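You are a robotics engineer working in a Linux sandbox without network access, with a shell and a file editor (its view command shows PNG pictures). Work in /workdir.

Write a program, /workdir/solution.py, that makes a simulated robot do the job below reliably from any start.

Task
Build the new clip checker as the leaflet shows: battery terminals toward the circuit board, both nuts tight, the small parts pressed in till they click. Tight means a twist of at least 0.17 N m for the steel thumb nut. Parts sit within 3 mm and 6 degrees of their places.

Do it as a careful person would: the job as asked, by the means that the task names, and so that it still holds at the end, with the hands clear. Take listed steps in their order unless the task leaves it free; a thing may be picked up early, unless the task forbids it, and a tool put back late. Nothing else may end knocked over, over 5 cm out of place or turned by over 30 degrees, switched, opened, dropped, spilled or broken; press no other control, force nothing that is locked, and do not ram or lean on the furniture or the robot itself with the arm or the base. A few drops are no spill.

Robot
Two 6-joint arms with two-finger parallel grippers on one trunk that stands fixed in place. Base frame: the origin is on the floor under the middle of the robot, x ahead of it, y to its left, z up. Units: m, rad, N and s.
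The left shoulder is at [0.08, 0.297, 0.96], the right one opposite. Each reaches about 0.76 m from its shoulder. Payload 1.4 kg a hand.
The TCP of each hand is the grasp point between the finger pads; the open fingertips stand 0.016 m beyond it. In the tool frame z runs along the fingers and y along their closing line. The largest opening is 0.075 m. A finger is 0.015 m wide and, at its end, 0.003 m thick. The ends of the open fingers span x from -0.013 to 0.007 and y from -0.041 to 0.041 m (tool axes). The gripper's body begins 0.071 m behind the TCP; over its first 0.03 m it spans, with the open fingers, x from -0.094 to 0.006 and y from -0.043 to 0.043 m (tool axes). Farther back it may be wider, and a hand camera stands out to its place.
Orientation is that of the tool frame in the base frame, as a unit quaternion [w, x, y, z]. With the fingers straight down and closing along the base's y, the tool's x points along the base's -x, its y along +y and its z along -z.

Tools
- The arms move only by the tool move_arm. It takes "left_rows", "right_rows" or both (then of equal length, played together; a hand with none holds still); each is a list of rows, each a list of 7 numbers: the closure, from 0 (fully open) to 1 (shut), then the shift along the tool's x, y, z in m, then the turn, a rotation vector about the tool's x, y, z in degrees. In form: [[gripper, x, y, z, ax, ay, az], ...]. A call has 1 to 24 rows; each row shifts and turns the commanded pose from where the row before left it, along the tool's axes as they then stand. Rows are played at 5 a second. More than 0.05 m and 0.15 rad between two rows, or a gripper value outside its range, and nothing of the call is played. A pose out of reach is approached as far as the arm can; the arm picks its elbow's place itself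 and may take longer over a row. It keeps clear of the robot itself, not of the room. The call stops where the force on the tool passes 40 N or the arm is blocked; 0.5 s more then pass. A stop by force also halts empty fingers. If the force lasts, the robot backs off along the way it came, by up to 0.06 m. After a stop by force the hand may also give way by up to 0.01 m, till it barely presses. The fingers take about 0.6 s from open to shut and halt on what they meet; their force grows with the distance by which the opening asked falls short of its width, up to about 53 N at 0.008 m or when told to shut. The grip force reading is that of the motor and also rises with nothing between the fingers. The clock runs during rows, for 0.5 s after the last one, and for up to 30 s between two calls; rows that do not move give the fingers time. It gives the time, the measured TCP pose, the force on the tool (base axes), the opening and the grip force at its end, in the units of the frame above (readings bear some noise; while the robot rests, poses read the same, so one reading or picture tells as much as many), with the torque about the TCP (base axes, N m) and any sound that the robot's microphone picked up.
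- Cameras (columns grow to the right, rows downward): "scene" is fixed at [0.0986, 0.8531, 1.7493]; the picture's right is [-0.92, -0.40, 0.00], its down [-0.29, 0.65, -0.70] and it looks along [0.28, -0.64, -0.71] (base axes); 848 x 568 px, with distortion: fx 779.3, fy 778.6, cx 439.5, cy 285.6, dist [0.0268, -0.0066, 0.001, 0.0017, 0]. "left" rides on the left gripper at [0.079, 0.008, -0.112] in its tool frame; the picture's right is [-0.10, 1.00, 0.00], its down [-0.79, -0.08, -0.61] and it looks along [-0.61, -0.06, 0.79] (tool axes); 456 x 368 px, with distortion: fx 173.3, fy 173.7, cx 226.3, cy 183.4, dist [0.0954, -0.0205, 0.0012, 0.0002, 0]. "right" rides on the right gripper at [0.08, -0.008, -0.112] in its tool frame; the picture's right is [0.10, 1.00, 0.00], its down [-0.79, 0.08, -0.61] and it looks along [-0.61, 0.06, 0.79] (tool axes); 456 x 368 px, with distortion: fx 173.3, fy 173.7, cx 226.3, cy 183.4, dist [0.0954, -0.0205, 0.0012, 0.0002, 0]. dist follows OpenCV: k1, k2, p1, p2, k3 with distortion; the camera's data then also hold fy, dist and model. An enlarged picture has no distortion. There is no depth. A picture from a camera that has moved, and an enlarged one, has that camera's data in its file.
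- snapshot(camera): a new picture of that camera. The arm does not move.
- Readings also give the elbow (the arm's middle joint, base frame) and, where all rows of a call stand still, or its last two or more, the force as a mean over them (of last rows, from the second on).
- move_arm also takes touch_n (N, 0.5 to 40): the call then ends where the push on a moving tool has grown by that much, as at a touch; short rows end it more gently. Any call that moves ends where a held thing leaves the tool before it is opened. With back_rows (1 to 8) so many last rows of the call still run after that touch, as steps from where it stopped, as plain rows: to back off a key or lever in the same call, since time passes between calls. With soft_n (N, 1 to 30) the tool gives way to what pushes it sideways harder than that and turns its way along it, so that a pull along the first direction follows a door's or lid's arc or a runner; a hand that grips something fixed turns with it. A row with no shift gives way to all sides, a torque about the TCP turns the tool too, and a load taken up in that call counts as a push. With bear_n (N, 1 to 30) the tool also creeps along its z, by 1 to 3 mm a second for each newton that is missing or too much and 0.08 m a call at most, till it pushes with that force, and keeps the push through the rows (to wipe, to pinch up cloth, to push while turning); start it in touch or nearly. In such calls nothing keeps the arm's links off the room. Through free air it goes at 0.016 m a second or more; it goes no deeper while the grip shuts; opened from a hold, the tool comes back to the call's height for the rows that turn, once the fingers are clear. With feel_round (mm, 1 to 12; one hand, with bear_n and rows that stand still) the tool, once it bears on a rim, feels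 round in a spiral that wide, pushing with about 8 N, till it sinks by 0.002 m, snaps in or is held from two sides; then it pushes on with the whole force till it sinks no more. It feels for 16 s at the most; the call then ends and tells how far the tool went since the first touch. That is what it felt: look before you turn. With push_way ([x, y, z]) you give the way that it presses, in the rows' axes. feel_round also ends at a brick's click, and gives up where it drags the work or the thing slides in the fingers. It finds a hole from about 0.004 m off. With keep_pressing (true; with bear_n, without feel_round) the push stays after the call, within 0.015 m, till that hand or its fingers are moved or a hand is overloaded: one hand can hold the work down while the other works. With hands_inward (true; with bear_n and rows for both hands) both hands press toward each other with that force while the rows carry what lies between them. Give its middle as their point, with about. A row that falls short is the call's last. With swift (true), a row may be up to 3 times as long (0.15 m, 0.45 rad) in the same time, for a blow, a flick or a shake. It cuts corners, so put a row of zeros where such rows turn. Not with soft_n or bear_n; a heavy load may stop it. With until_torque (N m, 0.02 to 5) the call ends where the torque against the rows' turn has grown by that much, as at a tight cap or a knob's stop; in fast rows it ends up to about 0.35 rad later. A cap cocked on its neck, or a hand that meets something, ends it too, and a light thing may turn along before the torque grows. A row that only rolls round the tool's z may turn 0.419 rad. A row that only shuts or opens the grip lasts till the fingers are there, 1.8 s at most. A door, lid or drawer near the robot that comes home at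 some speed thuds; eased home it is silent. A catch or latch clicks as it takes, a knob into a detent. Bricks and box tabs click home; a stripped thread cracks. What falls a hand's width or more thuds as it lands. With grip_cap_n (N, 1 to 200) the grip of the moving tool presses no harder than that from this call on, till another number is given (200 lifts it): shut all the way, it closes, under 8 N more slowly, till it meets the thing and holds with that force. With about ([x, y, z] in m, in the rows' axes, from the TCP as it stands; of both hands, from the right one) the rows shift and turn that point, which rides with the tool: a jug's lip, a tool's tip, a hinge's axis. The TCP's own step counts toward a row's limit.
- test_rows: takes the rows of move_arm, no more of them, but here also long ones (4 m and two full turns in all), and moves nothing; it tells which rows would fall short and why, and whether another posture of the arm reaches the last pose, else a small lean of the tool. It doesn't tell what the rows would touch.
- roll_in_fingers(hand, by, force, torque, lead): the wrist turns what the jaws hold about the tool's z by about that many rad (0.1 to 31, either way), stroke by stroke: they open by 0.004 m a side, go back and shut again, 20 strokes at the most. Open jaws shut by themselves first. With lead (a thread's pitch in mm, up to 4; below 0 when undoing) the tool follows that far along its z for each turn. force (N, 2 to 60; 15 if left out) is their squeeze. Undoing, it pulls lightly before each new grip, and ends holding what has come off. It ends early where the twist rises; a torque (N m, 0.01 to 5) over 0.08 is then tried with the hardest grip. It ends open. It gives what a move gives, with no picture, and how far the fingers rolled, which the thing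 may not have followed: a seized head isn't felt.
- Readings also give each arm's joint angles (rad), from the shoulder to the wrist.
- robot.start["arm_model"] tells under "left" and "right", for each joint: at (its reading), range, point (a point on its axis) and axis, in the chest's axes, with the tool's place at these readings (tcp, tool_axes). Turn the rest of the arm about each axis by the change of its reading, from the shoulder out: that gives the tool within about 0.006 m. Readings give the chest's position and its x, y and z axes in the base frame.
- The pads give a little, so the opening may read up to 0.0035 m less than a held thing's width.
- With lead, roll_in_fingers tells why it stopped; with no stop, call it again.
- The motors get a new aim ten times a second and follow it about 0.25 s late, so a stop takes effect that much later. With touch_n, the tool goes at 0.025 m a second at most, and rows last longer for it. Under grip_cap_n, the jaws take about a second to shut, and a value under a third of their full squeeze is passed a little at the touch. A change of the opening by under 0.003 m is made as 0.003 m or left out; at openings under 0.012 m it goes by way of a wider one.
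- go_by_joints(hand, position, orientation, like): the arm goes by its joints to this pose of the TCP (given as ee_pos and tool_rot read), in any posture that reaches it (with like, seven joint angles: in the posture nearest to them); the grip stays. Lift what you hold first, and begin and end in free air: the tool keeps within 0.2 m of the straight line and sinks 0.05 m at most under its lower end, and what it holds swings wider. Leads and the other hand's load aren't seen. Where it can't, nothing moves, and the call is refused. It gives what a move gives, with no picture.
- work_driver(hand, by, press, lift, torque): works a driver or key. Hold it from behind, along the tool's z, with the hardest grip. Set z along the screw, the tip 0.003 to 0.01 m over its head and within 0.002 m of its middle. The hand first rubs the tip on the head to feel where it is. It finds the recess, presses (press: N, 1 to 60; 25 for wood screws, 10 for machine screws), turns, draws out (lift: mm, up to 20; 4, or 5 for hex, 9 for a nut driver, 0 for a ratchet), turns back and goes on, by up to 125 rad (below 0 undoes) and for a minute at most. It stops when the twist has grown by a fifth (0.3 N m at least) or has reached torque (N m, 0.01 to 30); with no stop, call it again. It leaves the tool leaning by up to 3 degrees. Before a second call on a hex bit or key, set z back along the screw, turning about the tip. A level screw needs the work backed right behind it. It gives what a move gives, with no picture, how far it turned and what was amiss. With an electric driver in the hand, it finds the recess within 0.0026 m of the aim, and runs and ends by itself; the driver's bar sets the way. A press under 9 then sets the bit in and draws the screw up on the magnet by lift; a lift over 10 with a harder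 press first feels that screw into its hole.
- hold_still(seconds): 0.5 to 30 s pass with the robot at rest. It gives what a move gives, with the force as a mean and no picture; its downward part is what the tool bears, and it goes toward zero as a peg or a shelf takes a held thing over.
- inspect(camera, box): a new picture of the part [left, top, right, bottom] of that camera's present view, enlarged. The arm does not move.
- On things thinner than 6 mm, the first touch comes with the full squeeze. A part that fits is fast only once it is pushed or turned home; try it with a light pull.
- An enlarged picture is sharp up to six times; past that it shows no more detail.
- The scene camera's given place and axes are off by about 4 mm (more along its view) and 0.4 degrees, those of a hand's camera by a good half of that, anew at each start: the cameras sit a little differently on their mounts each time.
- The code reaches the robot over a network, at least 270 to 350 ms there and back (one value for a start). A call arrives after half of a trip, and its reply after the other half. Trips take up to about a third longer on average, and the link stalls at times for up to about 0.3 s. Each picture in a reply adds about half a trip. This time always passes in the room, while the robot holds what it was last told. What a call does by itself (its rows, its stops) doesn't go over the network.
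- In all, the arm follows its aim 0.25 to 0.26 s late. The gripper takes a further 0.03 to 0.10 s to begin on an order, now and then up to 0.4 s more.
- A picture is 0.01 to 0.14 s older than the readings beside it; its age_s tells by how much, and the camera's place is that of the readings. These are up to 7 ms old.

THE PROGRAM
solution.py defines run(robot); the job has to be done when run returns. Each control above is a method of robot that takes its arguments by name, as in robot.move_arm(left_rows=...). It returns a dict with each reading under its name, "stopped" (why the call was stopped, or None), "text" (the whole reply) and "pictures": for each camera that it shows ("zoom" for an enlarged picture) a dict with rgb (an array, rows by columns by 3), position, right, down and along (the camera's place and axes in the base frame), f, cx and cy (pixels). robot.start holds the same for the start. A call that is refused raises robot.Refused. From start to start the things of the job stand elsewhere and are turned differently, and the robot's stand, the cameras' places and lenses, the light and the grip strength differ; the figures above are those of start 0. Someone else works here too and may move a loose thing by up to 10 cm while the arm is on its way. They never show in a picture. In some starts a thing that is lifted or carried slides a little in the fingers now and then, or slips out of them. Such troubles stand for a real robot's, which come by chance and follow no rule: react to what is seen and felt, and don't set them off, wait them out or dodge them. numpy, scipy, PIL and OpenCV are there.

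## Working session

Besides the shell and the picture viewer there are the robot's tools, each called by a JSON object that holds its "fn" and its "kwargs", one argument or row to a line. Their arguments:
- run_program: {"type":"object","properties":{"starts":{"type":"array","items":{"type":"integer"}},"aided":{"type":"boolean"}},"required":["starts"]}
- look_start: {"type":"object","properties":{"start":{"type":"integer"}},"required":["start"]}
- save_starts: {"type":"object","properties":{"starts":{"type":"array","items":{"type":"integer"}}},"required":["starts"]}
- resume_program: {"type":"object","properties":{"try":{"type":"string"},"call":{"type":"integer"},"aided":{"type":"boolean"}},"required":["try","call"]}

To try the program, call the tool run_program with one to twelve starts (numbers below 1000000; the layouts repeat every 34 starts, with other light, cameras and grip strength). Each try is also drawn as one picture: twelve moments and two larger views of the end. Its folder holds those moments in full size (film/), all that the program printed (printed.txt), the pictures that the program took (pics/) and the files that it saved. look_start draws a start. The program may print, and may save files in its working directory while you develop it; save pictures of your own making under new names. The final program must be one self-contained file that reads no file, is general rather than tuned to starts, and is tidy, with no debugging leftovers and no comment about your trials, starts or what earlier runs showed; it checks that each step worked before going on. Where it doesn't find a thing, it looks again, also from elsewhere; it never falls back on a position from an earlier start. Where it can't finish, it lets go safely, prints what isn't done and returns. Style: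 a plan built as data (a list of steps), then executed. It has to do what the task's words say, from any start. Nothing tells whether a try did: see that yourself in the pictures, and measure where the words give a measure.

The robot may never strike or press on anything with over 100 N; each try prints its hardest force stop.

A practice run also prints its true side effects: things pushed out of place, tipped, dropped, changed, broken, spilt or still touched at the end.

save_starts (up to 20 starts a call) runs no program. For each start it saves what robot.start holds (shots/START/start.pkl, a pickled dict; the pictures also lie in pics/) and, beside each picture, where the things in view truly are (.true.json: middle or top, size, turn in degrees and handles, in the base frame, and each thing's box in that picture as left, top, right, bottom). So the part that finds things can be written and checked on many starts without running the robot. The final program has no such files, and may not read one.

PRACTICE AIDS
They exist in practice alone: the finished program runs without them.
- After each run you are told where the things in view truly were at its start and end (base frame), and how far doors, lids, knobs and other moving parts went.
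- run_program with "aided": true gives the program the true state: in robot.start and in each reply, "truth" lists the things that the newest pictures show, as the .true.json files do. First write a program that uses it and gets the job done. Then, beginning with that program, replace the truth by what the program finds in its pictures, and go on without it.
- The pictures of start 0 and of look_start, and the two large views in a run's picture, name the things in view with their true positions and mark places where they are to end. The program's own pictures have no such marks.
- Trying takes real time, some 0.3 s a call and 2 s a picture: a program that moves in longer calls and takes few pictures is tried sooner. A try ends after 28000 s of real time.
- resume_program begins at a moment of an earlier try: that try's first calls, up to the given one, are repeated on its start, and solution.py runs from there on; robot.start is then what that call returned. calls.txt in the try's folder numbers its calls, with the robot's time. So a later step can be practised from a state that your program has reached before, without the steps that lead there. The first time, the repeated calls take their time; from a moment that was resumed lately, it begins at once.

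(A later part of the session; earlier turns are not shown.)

{"fn": "run_program", "kwargs": {
  "starts": [5,12,2,3,7,9]
}}

```text
start 5: the program ran to its end; ended at 4684 s after 2186 calls; force stops 0; side effects: none; picture: runs/035_start5/film.png
truly, at the start (base frame, m): ballast block middle [0.562, -0.166, 0.758], turned 145.0 degrees; block battery middle [0.465, -0.181, 0.758], turned 137.0 degrees; circuit board middle [0.679, -0.107, 0.757], turned -96.0 degrees; checker panel middle [0.572, 0.213, 0.757], turned 0.0 degrees; plug-in relay middle [0.341, -0.24, 0.749], turned 156.0 degrees; buzzer middle [0.486, -0.079, 0.758], turned -139.0 degrees; test nest middle [0.412, -0.052, 0.761], turned 100.0 degrees; rocker unit middle [0.439, 0.262, 0.759], turned -66.0 degrees; test key top middle [0.427, 0.179, 0.758], turned -40.0 degrees; orange lamp lens middle [0.644, 0.02, 0.757], turned 82.0 degrees; green lamp lens middle [0.453, -0.128, 0.757], turned 81.0 degrees; red lamp lens middle [0.453, 0.0, 0.757], turned 74.0 degrees; steel thumb nut middle [0.363, 0.043, 0.757], turned 40.0 degrees; steel thumb nut middle [0.384, -0.158, 0.757], turned 16.0 degrees; assembly board middle [0.512, 0.03, 0.751], turned -90.0 degrees; folded blue t-shirt middle [0.497, -0.349, 0.77], turned -89.0 degrees
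truly, at the end (base frame, m): ballast block middle [0.583, 0.065, 0.762], turned -90.0 degrees; block battery middle [0.531, 0.064, 0.762], turned -90.0 degrees; checker panel middle [0.558, 0.031, 0.795], turned -90.0 degrees; plug-in relay middle [0.579, -0.014, 0.771], turned 90.0 degrees; buzzer middle [0.544, -0.014, 0.77], turned 167.0 degrees; test nest middle [0.576, 0.056, 0.804], turned 90.0 degrees; rocker unit middle [0.521, 0.066, 0.801], turned 89.0 degrees; test key top middle [0.515, 0.012, 0.801], turned -46.0 degrees; orange lamp lens middle [0.598, 0.009, 0.801], turned -125.0 degrees; green lamp lens middle [0.57, 0.009, 0.801], turned -124.0 degrees; red lamp lens middle [0.542, 0.009, 0.801], turned 121.0 degrees; steel thumb nut middle [0.57, 0.101, 0.799], turned 17.0 degrees; steel thumb nut middle [0.57, -0.039, 0.799], turned -123.0 degrees; assembly board middle [0.513, 0.03, 0.751], turned -90.0 degrees; folded blue t-shirt middle [0.497, -0.349, 0.77], turned -89.0 degrees; checker case middle [0.558, 0.031, 0.777], turned -90.0 degrees
truly, parts that move: sample box lid flap turns from 90 (shut) to 0 (open) degrees: 0 at the start, 0 to 0 on the way, 0 at the end
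ballast: the left arm was stopped: stopped in row 9 (left hand): the held thing left the tool; the commanded pose is now the measured one
circuit board: the right arm was stopped: stopped in row 7 (right hand): the held thing left the tool; the commanded pose is now the measured one
green lens: the green lens has moved

start 12: the program ran to its end; ended at 4568 s after 2214 calls; force stops 0; side effects: none; picture: runs/035_start12/film.png
truly, at the start (base frame, m): ballast block middle [0.627, -0.033, 0.755], turned -151.0 degrees; block battery middle [0.6, -0.278, 0.758], turned -120.0 degrees; circuit board middle [0.307, -0.28, 0.759], turned -93.0 degrees; checker panel middle [0.576, 0.136, 0.757], turned -163.0 degrees; plug-in relay middle [0.371, 0.008, 0.759], turned -169.0 degrees; buzzer middle [0.322, -0.21, 0.758], turned -155.0 degrees; test nest middle [0.367, 0.052, 0.761], turned -111.0 degrees; rocker unit middle [0.483, -0.218, 0.759], turned -34.0 degrees; test key top middle [0.366, -0.152, 0.758], turned -139.0 degrees; orange lamp lens middle [0.466, -0.298, 0.757], turned 127.0 degrees; green lamp lens middle [0.523, -0.302, 0.757], turned 130.0 degrees; red lamp lens middle [0.593, -0.143, 0.757], turned 161.0 degrees; steel thumb nut middle [0.323, -0.1, 0.757], turned -12.0 degrees; steel thumb nut middle [0.399, 0.197, 0.747], turned 26.0 degrees; assembly board middle [0.462, -0.07, 0.751], turned -90.0 degrees; orange t-shirt middle [0.46, 0.301, 0.77], its own corners (two of the hem, then the upper outer ends) [[0.407, 0.283, 0.741], [0.419, 0.346, 0.741], [0.448, 0.398, 0.741], [0.506, 0.28, 0.745]], the middle of its top edge [0.45, 0.354, 0.771], 21% lying open
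truly, at the end (base frame, m): ballast block middle [0.533, -0.035, 0.762], turned -90.0 degrees; block battery middle [0.481, -0.037, 0.762], turned -91.0 degrees; circuit board middle [0.508, -0.1, 0.769], turned -90.0 degrees; checker panel middle [0.508, -0.069, 0.795], turned -90.0 degrees; plug-in relay middle [0.529, -0.114, 0.771], turned 90.0 degrees; buzzer middle [0.494, -0.114, 0.77], turned -160.0 degrees; test nest middle [0.526, -0.044, 0.804], turned -89.0 degrees; rocker unit middle [0.471, -0.034, 0.801], turned -89.0 degrees; test key top middle [0.465, -0.088, 0.801], turned 158.0 degrees; orange lamp lens middle [0.548, -0.091, 0.801], turned -9.0 degrees; green lamp lens middle [0.52, -0.091, 0.801], turned 146.0 degrees; red lamp lens middle [0.492, -0.091, 0.801], turned -133.0 degrees; steel thumb nut middle [0.52, 0.0, 0.799], turned -121.0 degrees; steel thumb nut middle [0.52, -0.14, 0.799], turned -141.0 degrees; assembly board middle [0.462, -0.069, 0.751], turned -90.0 degrees; orange t-shirt middle [0.46, 0.301, 0.77], its own corners (two of the hem, then the upper outer ends) [[0.407, 0.283, 0.741], [0.419, 0.346, 0.741], [0.448, 0.398, 0.741], [0.506, 0.28, 0.745]], the middle of its top edge [0.45, 0.354, 0.771], 21% lying open
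truly, parts that move: sample box right lid wing turns from 90 (shut) to 0 (open) degrees: 0 at the start, 0 to 0 on the way, 0 at the end; sample box right back ear turns from 90 (shut) to 0 (open) degrees: 0 at the start, 0 to 0 on the way, 0 at the end; sample box lid flap turns from 90 (shut) to 0 (open) degrees: 0 at the start, 0 to 0 on the way, 0 at the end
nut: the fingers do not get round the nut
orange lens: the orange lens has moved

start 2: the program ran to its end; ended at 3860 s after 1856 calls; force stops 1, the hardest at 66 N; side effects: none; picture: runs/035_start2/film.png
truly, at the start (base frame, m): ballast block middle [0.335, 0.029, 0.758], turned 23.0 degrees; block battery middle [0.575, -0.159, 0.754], turned 69.0 degrees; circuit board middle [0.583, 0.117, 0.756], turned -96.0 degrees; checker panel middle [0.512, 0.267, 0.757], turned -23.0 degrees; plug-in relay middle [0.429, -0.118, 0.759], turned 95.0 degrees; buzzer middle [0.333, -0.053, 0.758], turned 50.0 degrees; test nest middle [0.3, 0.342, 0.758], turned 157.0 degrees; rocker unit middle [0.277, 0.024, 0.759], turned 150.0 degrees; test key top middle [0.369, 0.147, 0.758], turned -138.0 degrees; orange lamp lens middle [0.224, -0.062, 0.747], turned 55.0 degrees; green lamp lens middle [0.23, 0.187, 0.747], turned 11.0 degrees; red lamp lens middle [0.279, -0.124, 0.757], turned -94.0 degrees; steel thumb nut middle [0.27, 0.254, 0.757], turned -73.0 degrees; steel thumb nut middle [0.268, 0.078, 0.757], turned 31.0 degrees; assembly board middle [0.412, 0.08, 0.751], turned -90.0 degrees; checker case middle [0.457, 0.08, 0.777], turned -90.0 degrees
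truly, at the end (base frame, m): ballast block middle [0.482, 0.114, 0.762], turned 90.0 degrees; block battery middle [0.43, 0.114, 0.762], turned -90.0 degrees; circuit board middle [0.457, 0.049, 0.769], turned -90.0 degrees; checker panel middle [0.458, 0.079, 0.795], turned -90.0 degrees; plug-in relay middle [0.478, 0.035, 0.771], turned 90.0 degrees; buzzer middle [0.443, 0.035, 0.77], turned 45.0 degrees; test nest middle [0.476, 0.104, 0.804], turned 89.0 degrees; rocker unit middle [0.421, 0.114, 0.801], turned 90.0 degrees; test key top middle [0.415, 0.06, 0.8], turned 120.0 degrees; orange lamp lens middle [0.498, 0.057, 0.801], turned 125.0 degrees; green lamp lens middle [0.47, 0.057, 0.801], turned -162.0 degrees; red lamp lens middle [0.442, 0.057, 0.801], turned 31.0 degrees; steel thumb nut middle [0.469, 0.01, 0.799], turned -169.0 degrees; steel thumb nut middle [0.469, 0.15, 0.799], turned -107.0 degrees; assembly board middle [0.413, 0.08, 0.751], turned -90.0 degrees; checker case middle [0.457, 0.08, 0.777], turned -90.0 degrees
truly, parts that move: sample box right lid wing turns from 90 (shut) to 0 (open) degrees: 0 at the start, 0 to 0 on the way, 0 at the end; sample box lid flap turns from 90 (shut) to 0 (open) degrees: 0 at the start, 0 to 0 on the way, 0 at the end
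green lens: the green lens has moved

start 3: the program ran to its end; ended at 3274 s after 1639 calls; force stops 0; side effects: none; picture: runs/035_start3/film.png
truly, at the start (base frame, m): ballast block middle [0.584, -0.191, 0.748], turned 53.0 degrees; block battery middle [0.47, -0.045, 0.758], turned -98.0 degrees; circuit board middle [0.258, 0.04, 0.759], turned -75.0 degrees; checker panel middle [0.472, 0.263, 0.757], turned 0.0 degrees; plug-in relay middle [0.242, -0.16, 0.749], turned -114.0 degrees; buzzer middle [0.551, 0.171, 0.758], turned 106.0 degrees; test nest middle [0.312, -0.089, 0.761], turned 41.0 degrees; rocker unit middle [0.356, 0.046, 0.759], turned -65.0 degrees; test key top middle [0.425, -0.068, 0.758], turned 110.0 degrees; orange lamp lens middle [0.289, -0.162, 0.757], turned -86.0 degrees; green lamp lens middle [0.584, -0.071, 0.747], turned -29.0 degrees; red lamp lens middle [0.368, 0.143, 0.757], turned 85.0 degrees; steel thumb nut middle [0.245, 0.293, 0.747], turned -64.0 degrees; steel thumb nut middle [0.358, 0.241, 0.757], turned 16.0 degrees; assembly board middle [0.412, 0.08, 0.751], turned -90.0 degrees; checker case middle [0.457, 0.08, 0.777], turned -90.0 degrees
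truly, at the end (base frame, m): ballast block middle [0.483, 0.113, 0.762], turned 90.0 degrees; block battery middle [0.431, 0.114, 0.762], turned -90.0 degrees; circuit board middle [0.458, 0.049, 0.769], turned -90.0 degrees; checker panel middle [0.459, 0.079, 0.795], turned -90.0 degrees; buzzer middle [0.444, 0.035, 0.77], turned 52.0 degrees; test nest middle [0.477, 0.104, 0.804], turned 90.0 degrees; rocker unit middle [0.422, 0.114, 0.801], turned -90.0 degrees; test key top middle [0.416, 0.06, 0.8], turned 144.0 degrees; orange lamp lens middle [0.499, 0.057, 0.801], turned 1.0 degrees; green lamp lens middle [0.471, 0.057, 0.801], turned 112.0 degrees; red lamp lens middle [0.443, 0.057, 0.801], turned -176.0 degrees; steel thumb nut middle [0.47, 0.009, 0.799], turned 129.0 degrees; steel thumb nut middle [0.47, 0.149, 0.799], turned 169.0 degrees; assembly board middle [0.412, 0.08, 0.751], turned -90.0 degrees; checker case middle [0.458, 0.079, 0.777], turned -90.0 degrees; folded blue t-shirt middle [0.397, -0.299, 0.77], turned -89.0 degrees
truly, parts that move: sample box right lid wing turns from 90 (shut) to 0 (open) degrees: 0 at the start, 0 to 0 on the way, 0 at the end; sample box lid flap turns from 90 (shut) to 0 (open) degrees: 0 at the start, 0 to 0 on the way, 0 at the end
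battery: the battery does not go into its place
red lens: the red lens has moved
orange lens: the orange lens has moved

start 7: the program ran to its end; ended at 2963 s after 1145 calls; force stops 0; side effects: none; picture: runs/035_start7/film.png
truly, at the start (base frame, m): ballast block middle [0.523, 0.059, 0.755], turned 106.0 degrees; block battery middle [0.532, -0.18, 0.754], turned 135.0 degrees; circuit board middle [0.43, -0.135, 0.759], turned -32.0 degrees; checker panel middle [0.359, 0.21, 0.757], turned 97.0 degrees; plug-in relay middle [0.3, -0.002, 0.759], turned -1.0 degrees; buzzer middle [0.224, -0.185, 0.758], turned -28.0 degrees; test nest middle [0.227, 0.001, 0.761], turned -79.0 degrees; rocker unit middle [0.239, 0.243, 0.759], turned 162.0 degrees; test key top middle [0.474, 0.145, 0.758], turned 22.0 degrees; orange lamp lens middle [0.191, -0.202, 0.747], turned 85.0 degrees; green lamp lens middle [0.306, -0.084, 0.757], turned -5.0 degrees; red lamp lens middle [0.237, 0.115, 0.757], turned 90.0 degrees; steel thumb nut middle [0.213, 0.168, 0.757], turned 68.0 degrees; steel thumb nut middle [0.192, 0.225, 0.747], turned -148.0 degrees; assembly board middle [0.362, 0.03, 0.751], turned -90.0 degrees; checker case middle [0.407, 0.03, 0.777], turned -90.0 degrees
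truly, at the end (base frame, m): ballast block middle [0.282, 0.052, 0.77], turned 4.0 degrees; block battery middle [0.381, 0.064, 0.762], turned -90.0 degrees; circuit board middle [0.43, -0.135, 0.759], turned -32.0 degrees; checker panel middle [0.359, 0.21, 0.757], turned 97.0 degrees; plug-in relay middle [0.3, -0.002, 0.759], turned -1.0 degrees; buzzer middle [0.224, -0.185, 0.758], turned -28.0 degrees; test nest middle [0.248, 0.046, 0.761], turned -79.0 degrees; rocker unit middle [0.239, 0.243, 0.759], turned 162.0 degrees; test key top middle [0.474, 0.145, 0.758], turned 22.0 degrees; orange lamp lens middle [0.191, -0.202, 0.747], turned 85.0 degrees; green lamp lens middle [0.306, -0.084, 0.757], turned -5.0 degrees; red lamp lens middle [0.237, 0.115, 0.757], turned 90.0 degrees; steel thumb nut middle [0.213, 0.168, 0.757], turned 68.0 degrees; steel thumb nut middle [0.192, 0.225, 0.747], turned -148.0 degrees; assembly board middle [0.362, 0.03, 0.751], turned -90.0 degrees; checker case middle [0.407, 0.031, 0.777], turned -90.0 degrees
truly, parts that move: sample box right lid wing turns from 90 (shut) to 0 (open) degrees: 0 at the start, 0 to 0 on the way, 0 at the end; sample box lid flap turns from 90 (shut) to 0 (open) degrees: 0 at the start, 0 to 0 on the way, 0 at the end
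ballast: the ballast is not where it was
ballast: there is no way to bring the ballast to its place
failed

start 9: the program ran to its end; ended at 3077 s after 1557 calls; force stops 0; side effects: none; picture: runs/035_start9/film.png
truly, at the start (base frame, m): ballast block middle [0.405, -0.092, 0.758], turned 124.0 degrees; block battery middle [0.517, 0.007, 0.758], turned -46.0 degrees; circuit board middle [0.634, -0.007, 0.756], turned 99.0 degrees; checker panel middle [0.566, 0.33, 0.757], turned -148.0 degrees; plug-in relay middle [0.401, 0.131, 0.759], turned 43.0 degrees; buzzer middle [0.611, 0.175, 0.758], turned 75.0 degrees; test nest middle [0.32, 0.107, 0.761], turned 26.0 degrees; rocker unit middle [0.284, -0.102, 0.749], turned -3.0 degrees; test key top middle [0.421, 0.376, 0.758], turned -31.0 degrees; orange lamp lens middle [0.61, 0.127, 0.757], turned -32.0 degrees; green lamp lens middle [0.556, -0.053, 0.757], turned 123.0 degrees; red lamp lens middle [0.393, 0.029, 0.757], turned 13.0 degrees; steel thumb nut middle [0.322, 0.349, 0.757], turned -155.0 degrees; steel thumb nut middle [0.407, 0.202, 0.757], turned -66.0 degrees; assembly board middle [0.462, 0.13, 0.751], turned -90.0 degrees; folded blue t-shirt middle [0.447, -0.249, 0.77], turned -89.0 degrees
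truly, at the end (base frame, m): ballast block middle [0.532, 0.163, 0.762], turned 90.0 degrees; block battery middle [0.481, 0.162, 0.762], turned -90.0 degrees; checker panel middle [0.508, 0.128, 0.795], turned -90.0 degrees; plug-in relay middle [0.529, 0.084, 0.771], turned -89.0 degrees; buzzer middle [0.494, 0.084, 0.77], turned -13.0 degrees; test nest middle [0.526, 0.153, 0.804], turned 90.0 degrees; rocker unit middle [0.471, 0.163, 0.801], turned -90.0 degrees; test key top middle [0.465, 0.109, 0.801], turned -50.0 degrees; orange lamp lens middle [0.548, 0.106, 0.801], turned -122.0 degrees; green lamp lens middle [0.52, 0.106, 0.801], turned 0.0 degrees; red lamp lens middle [0.492, 0.106, 0.801], turned -45.0 degrees; steel thumb nut middle [0.52, 0.059, 0.799], turned 163.0 degrees; steel thumb nut middle [0.52, 0.199, 0.799], turned -5.0 degrees; assembly board middle [0.462, 0.13, 0.751], turned -90.0 degrees; folded blue t-shirt middle [0.447, -0.249, 0.77], turned -89.0 degrees; checker case middle [0.508, 0.129, 0.777], turned -90.0 degrees
truly, parts that move: sample box lid flap turns from 90 (shut) to 0 (open) degrees: 0 at the start, 0 to 0 on the way, 0 at the end
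```

```bash
cd /workdir/runs; grep -n "STEP\|ROUTE\|TROUBLE\|give\|SHOVE\|missing\|ballast\|Error\|Hopeless" 035_start7/log.txt | cut -c1-210 | head -70
```

```text
9:[244s c99] lead ballast 0.66 [526.55  62.88 753.92]
27:[390s c139] fit10 ballast pics [61, 62] share 0.63 len 390 at [527.9  64.4 751.5] tilt 19.6 lead ballast ways [168.26] rivals {'battery': 0.46}
35:[492s c176] missing []
36:[492s c176] missing []
37:[492s c176] STEP 0 battery cpu 117.0084 real 778.3244
38:[492s c176] ROUTE battery right cost 6.9321 [0.89 0.96 5.08 0.  ] direct True lean 24.9924 opening 0.042 tip [-2.24  0.   -4.18]
43:[524s c194]   give True [384.21  67.28 763.03] tilt 4.0 lean 34.927 opening 0.042 q [ 0.72  0.79  1.6   0.35  1.06 -0.71]
96:[629s c272] STEP 1 ballast cpu 122.8792 real 1016.7287
97:[629s c272] ROUTE ballast left cost 10.3554 [0.91 0.4   inf 0.  ] direct False lean 21.761 opening 0.066 tip [0.   1.93 2.3 ]
98:[656s c276] fit31 sight ballast pics [89] share 0.58 len 350 at [527.3  64.  752.2] tilt 160.4 moved [-0.57 -0.43 -2.17  0.41 -0.03 -0.09]
101:[668s c282] fit32 held ballast pics [90] share 0.67 len 336 at [523.4  64.9 777.5] tilt 158.0 moved [-0.94 -0.15 -0.77  1.09  1.06 -0.14] opening 0.0499
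102:[668s c282]   give False [280.    63.16 759.14] tilt 6.0 lean 35.0785 opening 0.058 q [ 0.67  0.36  2.44 -0.07  1.12 -0.83]
103:[683s c287] fit33 held ballast pics [91] share 0.62 len 340 at [278.2  68.4 788.8] tilt 172.9 moved [ 0.05 -0.    0.01  0.32 -0.3   0.2 ] opening 0.0499
105:[694s c293] fit34 sight ballast pics [92] share 0.19 len 365 at [284.9  43.2 751. ] tilt 178.7 moved [  3.46 -13.01  -6.66   0.1    1.26   3.5 ]
106:[699s c295] TROUBLE the ballast is not where it was
107:[705s c298] lead ballast 0.66 [285.13  53.6  771.35]
108:[720s c303] fit35 ballast pics [94, 95] share 0.26 len 397 at [283.4  55.8 761.5] tilt 12.6 lead ballast ways [20.91] rivals {}
109:[835s c354] lead ballast 0.44 [ 635.07 -112.09  749.05]
110:[864s c364] fit36 ballast pics [120, 121, 122, 123] share 0.38 len 353 at [ 627.3 -119.2  750.2] tilt 92.8 lead ballast ways [63.58] rivals {}
111:[864s c364] lead ballast 0.44 [632.73  30.87 747.97]
112:[904s c377] fit37 ballast pics [124, 125, 126, 127] share 0.37 len 332 at [624.1  30.4 754.6] tilt 88.0 lead ballast ways [56.18] rivals {}
113:[1042s c443] lead ballast 0.39 [398.39 276.71 749.29]
114:[1059s c447] fit38 ballast pics [158, 159] share 0.28 len 327 at [398.6 275.9 747.2] tilt 2.9 lead ballast ways [27.19] rivals {}
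115:[1059s c447] lead ballast 0.36 [634.18 259.27 747.19]
116:[1075s c452] fit39 ballast pics [160, 161] share 0.21 len 322 at [634.8 268.3 750. ] tilt 87.9 lead ballast ways [2.46] rivals {}
117:[1075s c452] missing ['ballast']
124:[1119s c465] fit46 stray ballast pics [166, 167] share 0.28 len 315 at [395.  119.8 756.3] tilt 25.4 colour False
127:[1148s c473] fit49 stray ballast pics [168, 169] share 0.29 len 204 at [358.9  69.7 757.6] tilt 25.9 colour True
130:[1168s c479] fit52 stray ballast pics [170, 171] share 0.30 len 389 at [437.6  65.6 759.7] tilt 24.5 colour True
134:[1256s c521] lead ballast 0.45 [282.91  58.68 771.81]
150:[1411s c562] fit59 ballast pics [208, 209] share 0.30 len 395 at [284.2  52.9 764.3] tilt 12.6 lead ballast ways [35.35] rivals {}
157:[1515s c595] lead ballast 0.36 [397.57 274.8  749.91]
158:[1536s c601] fit66 ballast pics [224, 225] share 0.28 len 308 at [404.7 267.3 763.4] tilt 89.3 lead ballast ways [22.36] rivals {}
159:[1536s c601] missing ['ballast']
160:[1541s c603] lead ballast 0.45 [279.37  53.8  771.5 ]
161:[1562s c611] fit67 ballast pics [227, 228, 229, 230] share 0.27 len 350 at [280.5  52.2 769.6] tilt 16.9 lead ballast ways [24.68] rivals {}
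162:[1671s c661] lead ballast 0.64 [635.31 -18.6  750.6 ]
163:[1694s c670] fit68 ballast pics [255, 256, 257, 258] share 0.50 len 412 at [639.9 -16.2 746.5] tilt 20.0 lead ballast ways [121.64] rivals {}
164:[1694s c670] missing []
165:[1694s c670] TROUBLE there is no way to bring the ballast to its place
166:[1717s c673] lead ballast 0.36 [639.93  83.76 748.13]
167:[1728s c679] fit69 ballast pics [260, 261, 262] share 0.33 len 437 at [631.8  86.2 753.6] tilt 2.0 lead ballast ways [53.73] rivals {}
168:[1850s c734] lead ballast 0.48 [282.88  57.72 772.57]
169:[1874s c741] fit70 ballast pics [287, 288, 289] share 0.30 len 401 at [281.2  55.4 765.7] tilt 13.5 lead ballast ways [41.84] rivals {}
170:[1874s c741] lead ballast 0.42 [397.77 275.03 749.66]
171:[1893s c747] fit71 ballast pics [290, 291] share 0.31 len 344 at [399.1 275.6 752.8] tilt 17.1 lead ballast ways [37.13] rivals {}
172:[2028s c811] lead ballast 0.41 [ 627.58 -119.88  757.54]
173:[2066s c824] fit72 ballast pics [322, 323, 324, 325] share 0.41 len 353 at [ 627.2 -119.1  747.3] tilt 92.6 lead ballast ways [72.91] rivals {}
174:[2066s c824] lead ballast 0.35 [654.97 143.17 745.61]
175:[2101s c835] fit73 ballast pics [326, 327, 328, 329] share 0.41 len 324 at [654.3 143.  770. ] tilt 78.8 lead ballast ways [63.05] rivals {}
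176:[2101s c835] missing ['ballast']
183:[2149s c849] fit80 stray ballast pics [334, 335] share 0.24 len 235 at [365.2 123.2 753.9] tilt 80.7 colour True
186:[2164s c854] fit83 stray ballast pics [336, 337] share 0.20 len 378 at [434.7  67.8 761.4] tilt 21.7 colour True
190:[2258s c896] lead ballast 0.56 [281.29  56.11 765.27]
206:[2414s c937] fit90 ballast pics [374, 375] share 0.30 len 396 at [283.2  54.9 763.6] tilt 11.5 lead ballast ways [38.94] rivals {}
213:[2521s c971] lead ballast 0.36 [397.15 274.14 750.2 ]
214:[2541s c977] fit97 ballast pics [390, 391] share 0.29 len 313 at [404.5 268.2 764.3] tilt 89.1 lead ballast ways [22.6] rivals {}
215:[2541s c977] missing ['ballast']
216:[2552s c980] lead ballast 0.40 [639.13  81.96 748.21]
217:[2559s c984] fit98 ballast pics [393, 394] share 0.30 len 420 at [633.6  87.3 739.8] tilt 11.0 lead ballast ways [37.45] rivals {}
218:[2596s c998] lead ballast 0.38 [633.62  30.49 749.32]
219:[2633s c1011] fit99 ballast pics [399, 400, 401, 402] share 0.36 len 407 at [635.9  28.5 732.8] tilt 7.3 lead ballast ways [58.15] rivals {}
220:[2731s c1054] lead ballast 0.54 [280.2   55.64 767.1 ]
221:[2744s c1058] fit100 ballast pics [423, 424] share 0.29 len 356 at [281.4  54.6 763.5] tilt 5.7 lead ballast ways [30.26] rivals {}
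222:[2744s c1058] lead ballast 0.39 [631.8  109.76 748.2 ]
223:[2762s c1064] fit101 ballast pics [425, 426] share 0.30 len 422 at [634.6 112.3 750.1] tilt 17.4 lead ballast ways [39.31] rivals {}
224:[2901s c1128] lead ballast 0.45 [351.31  66.87 769.3 ]
225:[2933s c1137] fit102 ballast pics [457, 458, 459, 460] share 0.34 len 288 at [355.9  64.5 767.6] tilt 104.7 lead ballast ways [39.74] rivals {}
226:[2933s c1137] lead ballast 0.45 [400.73 275.12 754.26]
227:[2950s c1141] fit103 ballast pics [461, 462] share 0.32 len 339 at [397.6 275.4 749.8] tilt 2.6 lead ballast ways [40.68] rivals {}
```

```bash
cd /workdir/runs; for s in 2 3; do echo == $s; awk '/STEP 8/,/STEP 9/' 035_start$s/log.txt | grep -v "  lower " | cut -c1-190; done; grep -h -B3 "has moved" 035_start*/log.txt | cut -c1-220
```

```text
== 2
[2210s c1036] STEP 8 key top cpu 201.4021 real 3437.709
[2210s c1036] ROUTE key top right cost 1.8418 [0.19 1.35 0.3  0.  ] direct True lean 9.9978 opening 0.034 tip [ 2.29  0.   -1.42]
[2234s c1042] fit138 sight key top pics [189] share 0.50 len 144 at [371.4 145.7 761.3] tilt 0.4 moved [1.17 3.05 3.12 0.42 0.1  0.38]
[2249s c1052]   at grip: miss [-0.73  0.98 -0.94 -0.07 -0.04 -0.13] F [-1.6 -3.5 -0.5]
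[2252s c1053]   shut: opening 17.1 of 18.0 moved [-0.76 -0.13 -4.41 -0.16 -0.02  0.2 ] grip force 38.3
[2255s c1055] fit139 held key top pics [190] share 0.58 len 145 at [370.  146.6 793.4] tilt 0.1 moved [ 3.65  0.07 -4.12  0.12  0.2  -0.13] opening 0.0171
[2255s c1055]   give False [367.11 -96.   758.99] tilt 6.0 lean 3.8027 opening 0.034 q [0.52 0.82 1.54 0.84 1.56 0.5 ]
[2274s c1059] fit140 held key top pics [191] share 0.58 len 140 at [363.6 -94.4 793.6] tilt 5.8 moved [ 0.07 -0.02 -0.18  0.13 -0.29 -0.13] opening 0.0171
[2293s c1072] fit141 sight key top pics [192] share 0.46 len 144 at [366.4 -93.  758.3] tilt 0.7 moved [0.89 0.34 0.11 0.54 0.4  4.27]
[2293s c1072] ROUTE key top left cost 1.0088 [0.   1.01 0.   0.  ] direct True lean 0.0 opening 0.034 tip [ 2.5  0.  -3. ]
[2312s c1077] fit142 sight key top pics [193] share 0.66 len 146 at [370.6 -98.8 762.1] tilt 1.0 moved [ 4.22 -5.83  3.89 -1.05  0.02 -2.52]
[2326s c1086]   at grip: miss [ 0.12  0.71 -0.14  0.19  0.12  0.03] F [-2.1  2.7  0.8]
[2329s c1087]   shut: opening 16.8 of 18.0 moved [ 0.15  0.45 -0.87  0.16  0.11  0.17] grip force 39.0
[2332s c1089] fit143 held key top pics [194] share 0.69 len 130 at [371.4 -97.  795.6] tilt 1.0 moved [ 0.3   0.03 -0.63 -0.09  0.22 -0.12] opening 0.0168
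[2332s c1089]   give True [415.64  56.61 801.2 ] tilt 0.0 lean 0.2386 opening 0.034 q [ 0.68  0.83  1.31  0.99  1.56 -0.91]
[2337s c1091] fit144 held key top pics [195] share 0.63 len 130 at [414.2  56.8 834.5] tilt 0.2 moved [-0.01  0.01 -0.02 -0.06 -0.06  0.04] opening 0.0168
[2337s c1092] fit145 case pics [196] share 0.57 len 1195 at [461.   73.9 751.1] tilt 0.3 moved [ 2.12 -1.2   1.35 -0.2   0.28 -0.03]
[2342s c1094] fit146 held key top pics [197] share 0.61 len 129 at [416.5  55.1 813.9] tilt 0.4 moved [-0.1  -0.03  0.22  0.09  0.18 -0.1 ] opening 0.0168
[2342s c1095] fit147 case pics [198] share 0.58 len 1150 at [460.   72.7 750.2] tilt 0.6 moved [-0.96 -1.27 -0.82 -0.16  0.21 -0.08]
[2364s c1112]   lowered -1.0712 miss [-0.52  0.26 -1.07]
[2367s c1114]     press 8 [-1.43 -0.13 -2.81] [-0.18  0.15 -0.02] F [ 2.3 -2.1  8.5] lag [-0.    0.04  0.01 -0.01 -0.02 -0.  ]
[2369s c1115]     press 12 [-0.99  1.13 -3.86] [-0.22  0.21  0.18] F [-6.5  3.9  9.8] lag [ 0.    0.07  0.02 -0.02 -0.03 -0.  ]
[2370s c1116]     press 16 [-2.31 -1.07 -4.07] [-0.25  0.17 -0.11] F [ 0.5  0.1 16.4] lag [-0.    0.09  0.03 -0.04 -0.05 -0.  ]
[2372s c1117]     press 20 [-2.24 -1.13 -4.86] [-0.23  0.18 -0.16] F [ 0.8 -0.1 20. ] lag [-0.    0.11  0.04 -0.05 -0.06 -0.  ]
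[2375s c1119]   TEXT ['heard: snap'] None
[2378s c1120] STEP 9 rocker cpu 216.56 real 3713.015
== 3
[2274s c1102] STEP 8 key top cpu 194.544 real 3497.2688
[2274s c1102] ROUTE key top right cost 1.0088 [0.   1.01 0.   0.  ] direct True lean 0.0034 opening 0.034 tip [ 2.5  0.  -3. ]
[2289s c1106] fit149 sight key top pics [202] share 0.53 len 144 at [421.2 -74.  758.4] tilt 0.4 moved [-2.05 -1.38  0.19  0.13  0.41 -0.67]
[2298s c1110]   at grip: miss [-0.5  -0.29  0.25 -0.15  0.17  0.03] F [-1.5 -0.8  0.9]
[2300s c1111]   shut: opening 16.6 of 18.0 moved [-0.37 -0.47 -1.48 -0.16  0.17 -0.14] grip force 41.2
[2303s c1113] fit150 held key top pics [203] share 0.65 len 123 at [423.9 -72.5 792.4] tilt 0.6 moved [-2.65  0.04 -1.88 -0.08 -0.19 -0.03] opening 0.0166
[2303s c1113]   give False [472.  -96.  758.2] tilt 0.0 lean 0.2039 opening 0.034 q [ 0.55  1.06  1.06  0.99  1.59 -0.76]
[2313s c1115] fit151 held key top pics [204] share 0.64 len 121 at [471.7 -92.4 794.7] tilt 0.4 moved [-0.04  0.02  0.09  0.02  0.01  0.08] opening 0.0166
[2332s c1129] fit152 sight key top pics [205] share 0.61 len 144 at [473.3 -97.5 757.5] tilt 0.4 moved [-0.02 -1.32 -0.74 -0.08  0.43  2.21]
[2332s c1129] ROUTE key top right cost 1.1437 [-0.    1.01  0.13  0.  ] direct True lean 0.0 opening 0.034 tip [ 2.5  0.  -3. ]
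[2342s c1132] fit153 sight key top pics [206] share 0.57 len 144 at [473.3 -94.3 756.4] tilt 0.2 moved [ 0.03  3.3  -1.85  0.18  0.04  0.96]
[2354s c1139]   at grip: miss [-0.51  0.78 -0.2   0.07 -0.02  0.06] F [-3.2 -2.  -1.5]
[2357s c1140]   shut: opening 16.6 of 18.0 moved [ 1.35 -0.81 -0.23  0.14 -0.17 -0.14] grip force 42.0
[2360s c1142] fit154 held key top pics [207] share 0.64 len 121 at [473.3 -95.8 788.2] tilt 0.3 moved [-0.12  0.06 -0.08  0.12  0.04  0.04] opening 0.0166
[2360s c1142]   give True [413.32  56.21 801.2 ] tilt 0.0 lean 0.1236 opening 0.034 q [0.72 1.   0.99 1.12 1.58 1.76]
[2368s c1146] fit155 held key top pics [208] share 0.56 len 121 at [414.6  56.1 839.1] tilt 0.7 moved [ 0.01  0.06 -0.05 -0.36 -0.11 -0.03] opening 0.0166
[2368s c1147] fit156 case pics [209] share 0.45 len 1922 at [456.2  76.  750.7] tilt 0.6 moved [0.02 0.51 0.96 0.07 0.6  0.29]
[2374s c1149] fit157 held key top pics [210] share 0.54 len 121 at [412.4  56.4 811.8] tilt 1.2 moved [-0.02 -0.05  0.14  0.26  0.33 -0.06] opening 0.0166
[2374s c1150] fit158 case pics [211] share 0.42 len 1743 at [455.9  76.5 750.9] tilt 0.8 moved [-0.34  0.49  0.29  0.22  0.15 -0.05]
[2395s c1168]   lowered -1.4691 miss [-0.27  0.01 -1.47]
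[2398s c1170]     press 8 [ 0.25 -1.47 -3.77] [-0.36 -0.08  0.28] F [3.1 2.7 8.3] lag [0.   0.05 0.02 0.01 0.03 0.  ]
[2400s c1171]     press 12 [ 0.52 -1.88 -4.94] [-0.37 -0.09  0.34] F [ 2.7  2.3 12.3] lag [0.   0.07 0.04 0.01 0.05 0.01]
[2401s c1172]     press 16 [ 0.32 -2.65 -5.75] [-0.35 -0.07  0.28] F [ 2.8  3.  16.1] lag [0.   0.1  0.05 0.02 0.07 0.01]
[2403s c1173]     press 20 [-1.19 -2.36 -7.01] [-0.49  0.09  0.31] F [-1.6 -1.4 18.8] lag [0.   0.12 0.06 0.03 0.08 0.  ]
[2406s c1175]   TEXT ['heard: snap'] None
[2408s c1176] STEP 9 rocker cpu 209.4872 real 3744.5228
[4405s c2133] fit299 sight orange lens pics [350] share 0.60 len 81 at [401.6  96.6 764.5] tilt 1.9 moved [-11.38  -0.77   5.77   1.72  -0.84   2.39]
[4408s c2134]   TEXT ['stops so far: 3'] None
[4411s c2135]   TEXT ['stops so far: 3'] None
[4411s c2135] TROUBLE the orange lens has moved
--
[3098s c1498] fit201 sight green lens pics [251] share 0.50 len 79 at [345.3 -90.4 761.5] tilt 1.5 moved [-7.59  3.06  2.77 -0.82  1.27  2.36]
[3100s c1499]   TEXT ['stops so far: 1, the hardest at 66 N'] None
[3103s c1500]   TEXT ['stops so far: 1, the hardest at 66 N'] None
[3103s c1500] TROUBLE the green lens has moved
--
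[2636s c1303] fit174 sight red lens pics [227] share 0.46 len 89 at [347.4 241.6 762.2] tilt 1.3 moved [ 2.52  0.26  3.46  0.04  1.33 -2.56]
[2636s c1303] ROUTE red lens left cost 1.5822 [0.   1.55 0.03 0.  ] direct True lean 0.0 opening 0.03 tip [ 1.   0.  -2.6]
[2657s c1310] fit175 sight red lens pics [228] share 0.55 len 82 at [343.2 239.4 758.5] tilt 2.1 moved [-9.32 -5.63 -0.25  2.1   0.2  -0.58]
[2663s c1312] TROUBLE the red lens has moved
--
[3132s c1563] fit204 sight orange lens pics [260] share 0.54 len 89 at [342.4 237.5 764.3] tilt 1.4 moved [-1.77 -3.88  5.61  1.29 -0.43 -0.19]
[3132s c1563] ROUTE orange lens left cost 2.8921 [0.   1.55 1.34 0.  ] direct True lean 0.0 opening 0.03 tip [-3.5  0.  -2.6]
[3148s c1568] fit205 sight orange lens pics [261] share 0.57 len 86 at [343.6 236.1 760.9] tilt 0.7 moved [-8.05 -7.52  2.21  0.58 -0.42  0.14]
[3154s c1570] TROUBLE the orange lens has moved
--
[3502s c1656] fit235 sight green lens pics [282] share 0.54 len 87 at [ 451.9 -131.5  761. ] tilt 93.5 moved [ 3.75 -3.44  4.31 -0.43 -3.47  0.49]
[3504s c1657]   TEXT ['stops so far: 4'] None
[3507s c1658]   TEXT ['stops so far: 4'] None
[3507s c1658] TROUBLE the green lens has moved
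```

```bash
cd /workdir/runs; grep -n -m1 -B14 -A8 "hardest" 035_start2/log.txt | cut -c1-250; grep -a -A8 "c287\] fit33" 035_start7/log.txt | cut -c1-200; grep -n "nest" 035_start7/log.txt | cut -c1-150
```

```text
612-[2763s c1337]     lower [-1.74  0.68  2.81] lag 1.6359 F [-8.7  7.7 -0.2]
613-[2764s c1338]     lower [-0.39  0.47  1.92] lag 2.6841 F [ 0.5 -1.1 -0.3]
614-[2765s c1339]     lower [-0.58  1.05  0.63] lag 2.9672 F [-7.7  4.  -0.5]
615-[2766s c1340]     lower [1.61 0.56 0.41] lag 4.274 F [ 6.2 -4.2  0.8]
616-[2767s c1341]     lower [ 0.31 -1.19 -0.21] lag 5.1596 F [ 1.4 -0.4  1.7]
617-[2768s c1342]     lower [-0.1  -1.02 -0.47] lag 6.392 F [-1.3  2.8  3. ]
618-[2770s c1343]     lower [ 0.42 -1.05 -0.81] lag 7.5659 F [-5.5  3.   2.2]
619-[2771s c1344]     press 8 [-0.01 -1.26 -2.05] [-0.06 -0.29 -0.18] F [-6.5  3.8  7.1] lag [-0.    0.04  0.02  0.01 -0.   -0.  ]
620-[2773s c1345]     press 12 [ 1.56 -0.7  -3.5 ] [-0.17 -0.33  0.02] F [-1.3  0.1 11.4] lag [-0.    0.06  0.03  0.01  0.   -0.  ]
621-[2774s c1346]     press 16 [-0.25 -2.35 -4.14] [-0.41 -0.21 -0.22] F [ 1.3 -0.2 15. ] lag [-0.    0.09  0.04  0.01  0.01 -0.  ]
622-[2776s c1347]     press 20 [-1.09 -2.87 -5.2 ] [-0.29 -0.03 -0.35] F [ 0.   0.7 20.4] lag [-0.    0.11  0.06  0.01  0.01 -0.  ]
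623-[2777s c1348]     press 24 [-0.22 -0.28 -5.88] [-0.41  0.37  0.06] F [-1.  -0.2 22.4] lag [ 0.    0.13  0.07 -0.    0.02 -0.  ]
624-[2779s c1349]     press 28 [-2.14 -0.02 -7.94] [-0.43  0.48 -0.03] F [ 1.  -1.2 28.2] lag [ 0.    0.15  0.07 -0.    0.02 -0.  ]
625-[2781s c1350]     press 32 [-2.4   0.47 -9.49] [-0.22  0.8   0.01] F [-2.2  0.9 26.8] lag [ 0.    0.15  0.08 -0.01  0.02 -0.  ]
626:[2784s c1351]   TEXT ['heard: snap', 'stops so far: 1, the hardest at 66 N', 'stopped in row 7 (left hand): the force on the tool passed its limit at 66 N (the readings are from after the stop); the commanded pose is now the measured one'] stoppe
627-[2784s c1351]     press 36 [  0.66  -1.84 -13.89] [-0.63  0.08 -0.27] F [-1.3  0.9  3.3] lag [0. 0. 0. 0. 0. 0.]
628-[2785s c1352]   TEXT ['stops so far: 1, the hardest at 66 N'] None
629-[2788s c1353]   TEXT ['heard: pop', 'stops so far: 1, the hardest at 66 N'] None
630-[2790s c1354]   TEXT ['stops so far: 1, the hardest at 66 N'] None
631-[2790s c1355] fit178 case pics [227] share 0.60 len 1467 at [459.3  71.7 750.2] tilt 0.4 moved [ 0.46 -3.48  0.52 -0.33  0.27 -0.24]
632-[2794s c1356]   TEXT ['stops so far: 1, the hardest at 66 N'] None
633-[2800s c1358]   TEXT ['stops so far: 1, the hardest at 66 N'] None
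634-[2802s c1359]   TEXT ['stops so far: 1, the hardest at 66 N'] None
[683s c287] fit33 held ballast pics [91] share 0.62 len 340 at [278.2  68.4 788.8] tilt 172.9 moved [ 0.05 -0.    0.01  0.32 -0.3   0.2 ] opening 0.0499
[687s c289]     lower [ 1.26 -5.69 21.07] lag 18.5462 F [-1.2  8.3 15.4]
[694s c293] fit34 sight ballast pics [92] share 0.19 len 365 at [284.9  43.2 751. ] tilt 178.7 moved [  3.46 -13.01  -6.66   0.1    1.26   3.5 ]
[699s c295] TROUBLE the ballast is not where it was
[705s c298] lead ballast 0.66 [285.13  53.6  771.35]
[720s c303] fit35 ballast pics [94, 95] share 0.26 len 397 at [283.4  55.8 761.5] tilt 12.6 lead ballast ways [20.91] rivals {}
[835s c354] lead ballast 0.44 [ 635.07 -112.09  749.05]
[864s c364] fit36 ballast pics [120, 121, 122, 123] share 0.38 len 353 at [ 627.3 -119.2  750.2] tilt 92.8 lead ballast ways [63.58] rivals {}
[864s c364] lead ballast 0.44 [632.73  30.87 747.97]
10:[244s c99] lead nest 0.77 [228.75   9.54 762.62]
28:[404s c144] fit11 nest pics [63, 64] share 0.57 len 244 at [227.2   4.1 761.2] tilt 1.0 lead nest ways [89.39 56.25 36.97 23.  ] rivals {}
133:[1256s c521] lead nest 0.59 [248.85  52.33 764.03]
151:[1442s c571] fit60 nest pics [210, 211, 212, 213] share 0.44 len 253 at [250.2  48.7 760.8] tilt 0.6 lead nest ways [61.23 32.27 24.17 10.  ] riva
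189:[2258s c896] lead nest 0.62 [248.46  50.24 761.43]
207:[2447s c947] fit91 nest pics [376, 377, 378, 379] share 0.46 len 251 at [249.3  48.6 760.4] tilt 0.7 lead nest ways [64.21 35.96 23.02 10.71] riva
```

```bash
cd /workdir/runs; for s in 5 12 2 3 9; do echo == $s; grep "STEP\|TROUBLE\|SHOVE" 035_start$s/log.txt | sed 's/ cpu.*//; s/ c[0-9]*\]//; s/STEP [0-9]* //' | cut -c1-110 | tr '\n' ' '; echo; done
```

```text
== 5
[488s battery [653s ballast [1002s TROUBLE the left arm was stopped: stopped in row 9 (left hand): the held thing left the tool; the comma [1125s circuit board [1178s TROUBLE the right arm was stopped: stopped in row 7 (right hand): the held thing left the tool; the com [1303s buzzer [1435s relay [1562s panel [1682s nut [2195s nut [2737s key top [2838s rocker [3128s nest [3239s red lens [3486s green lens [3507s TROUBLE the green lens has moved [3815s orange lens [3815s SHOVE orange lens left cost 32.4479 lean 38.8877 way [ 17.5  113.66   0.  ] [3933s SHOVE orange lens left cost 33.1439 lean 49.1866 way [ 22.13 148.36   0.  ] [4038s SHOVE orange lens left cost 37.3239 lean 30.0151 way [ 22.08 148.37   0.  ] [4205s SHOVE orange lens left cost 27.6972 lean 41.9915 way [ 17.04 120.06   0.  ] [4328s SHOVE orange lens left cost 31.6156 lean 46.9656 way [ 22.75 154.6    0.  ] 
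== 12
[536s battery [700s ballast [803s circuit board [909s buzzer [1092s relay [1156s panel [1420s nut [2070s nut [2110s TROUBLE the fingers do not get round the nut [2662s key top [2732s rocker [2796s nest [2913s red lens [3126s green lens [3337s orange lens [4411s TROUBLE the orange lens has moved 
== 2
[513s battery [674s ballast [816s circuit board [908s buzzer [1051s relay [1132s panel [1242s nut [1709s nut [2210s key top [2378s rocker [2451s nest [2577s red lens [3024s green lens [3103s TROUBLE the green lens has moved [3694s orange lens 
== 3
[540s battery [712s TROUBLE the battery does not go into its place [832s ballast [929s circuit board [1008s buzzer [1140s relay [1247s panel [1334s nut [1792s nut [2274s key top [2408s rocker [2488s nest [2563s red lens [2663s TROUBLE the red lens has moved [2829s green lens [3060s orange lens [3154s TROUBLE the orange lens has moved 
== 9
[547s battery [666s ballast [759s circuit board [922s buzzer [996s relay [1116s panel [1233s nut [1685s nut [2165s key top [2224s rocker [2285s nest [2376s red lens [2560s green lens [2759s orange lens 
```

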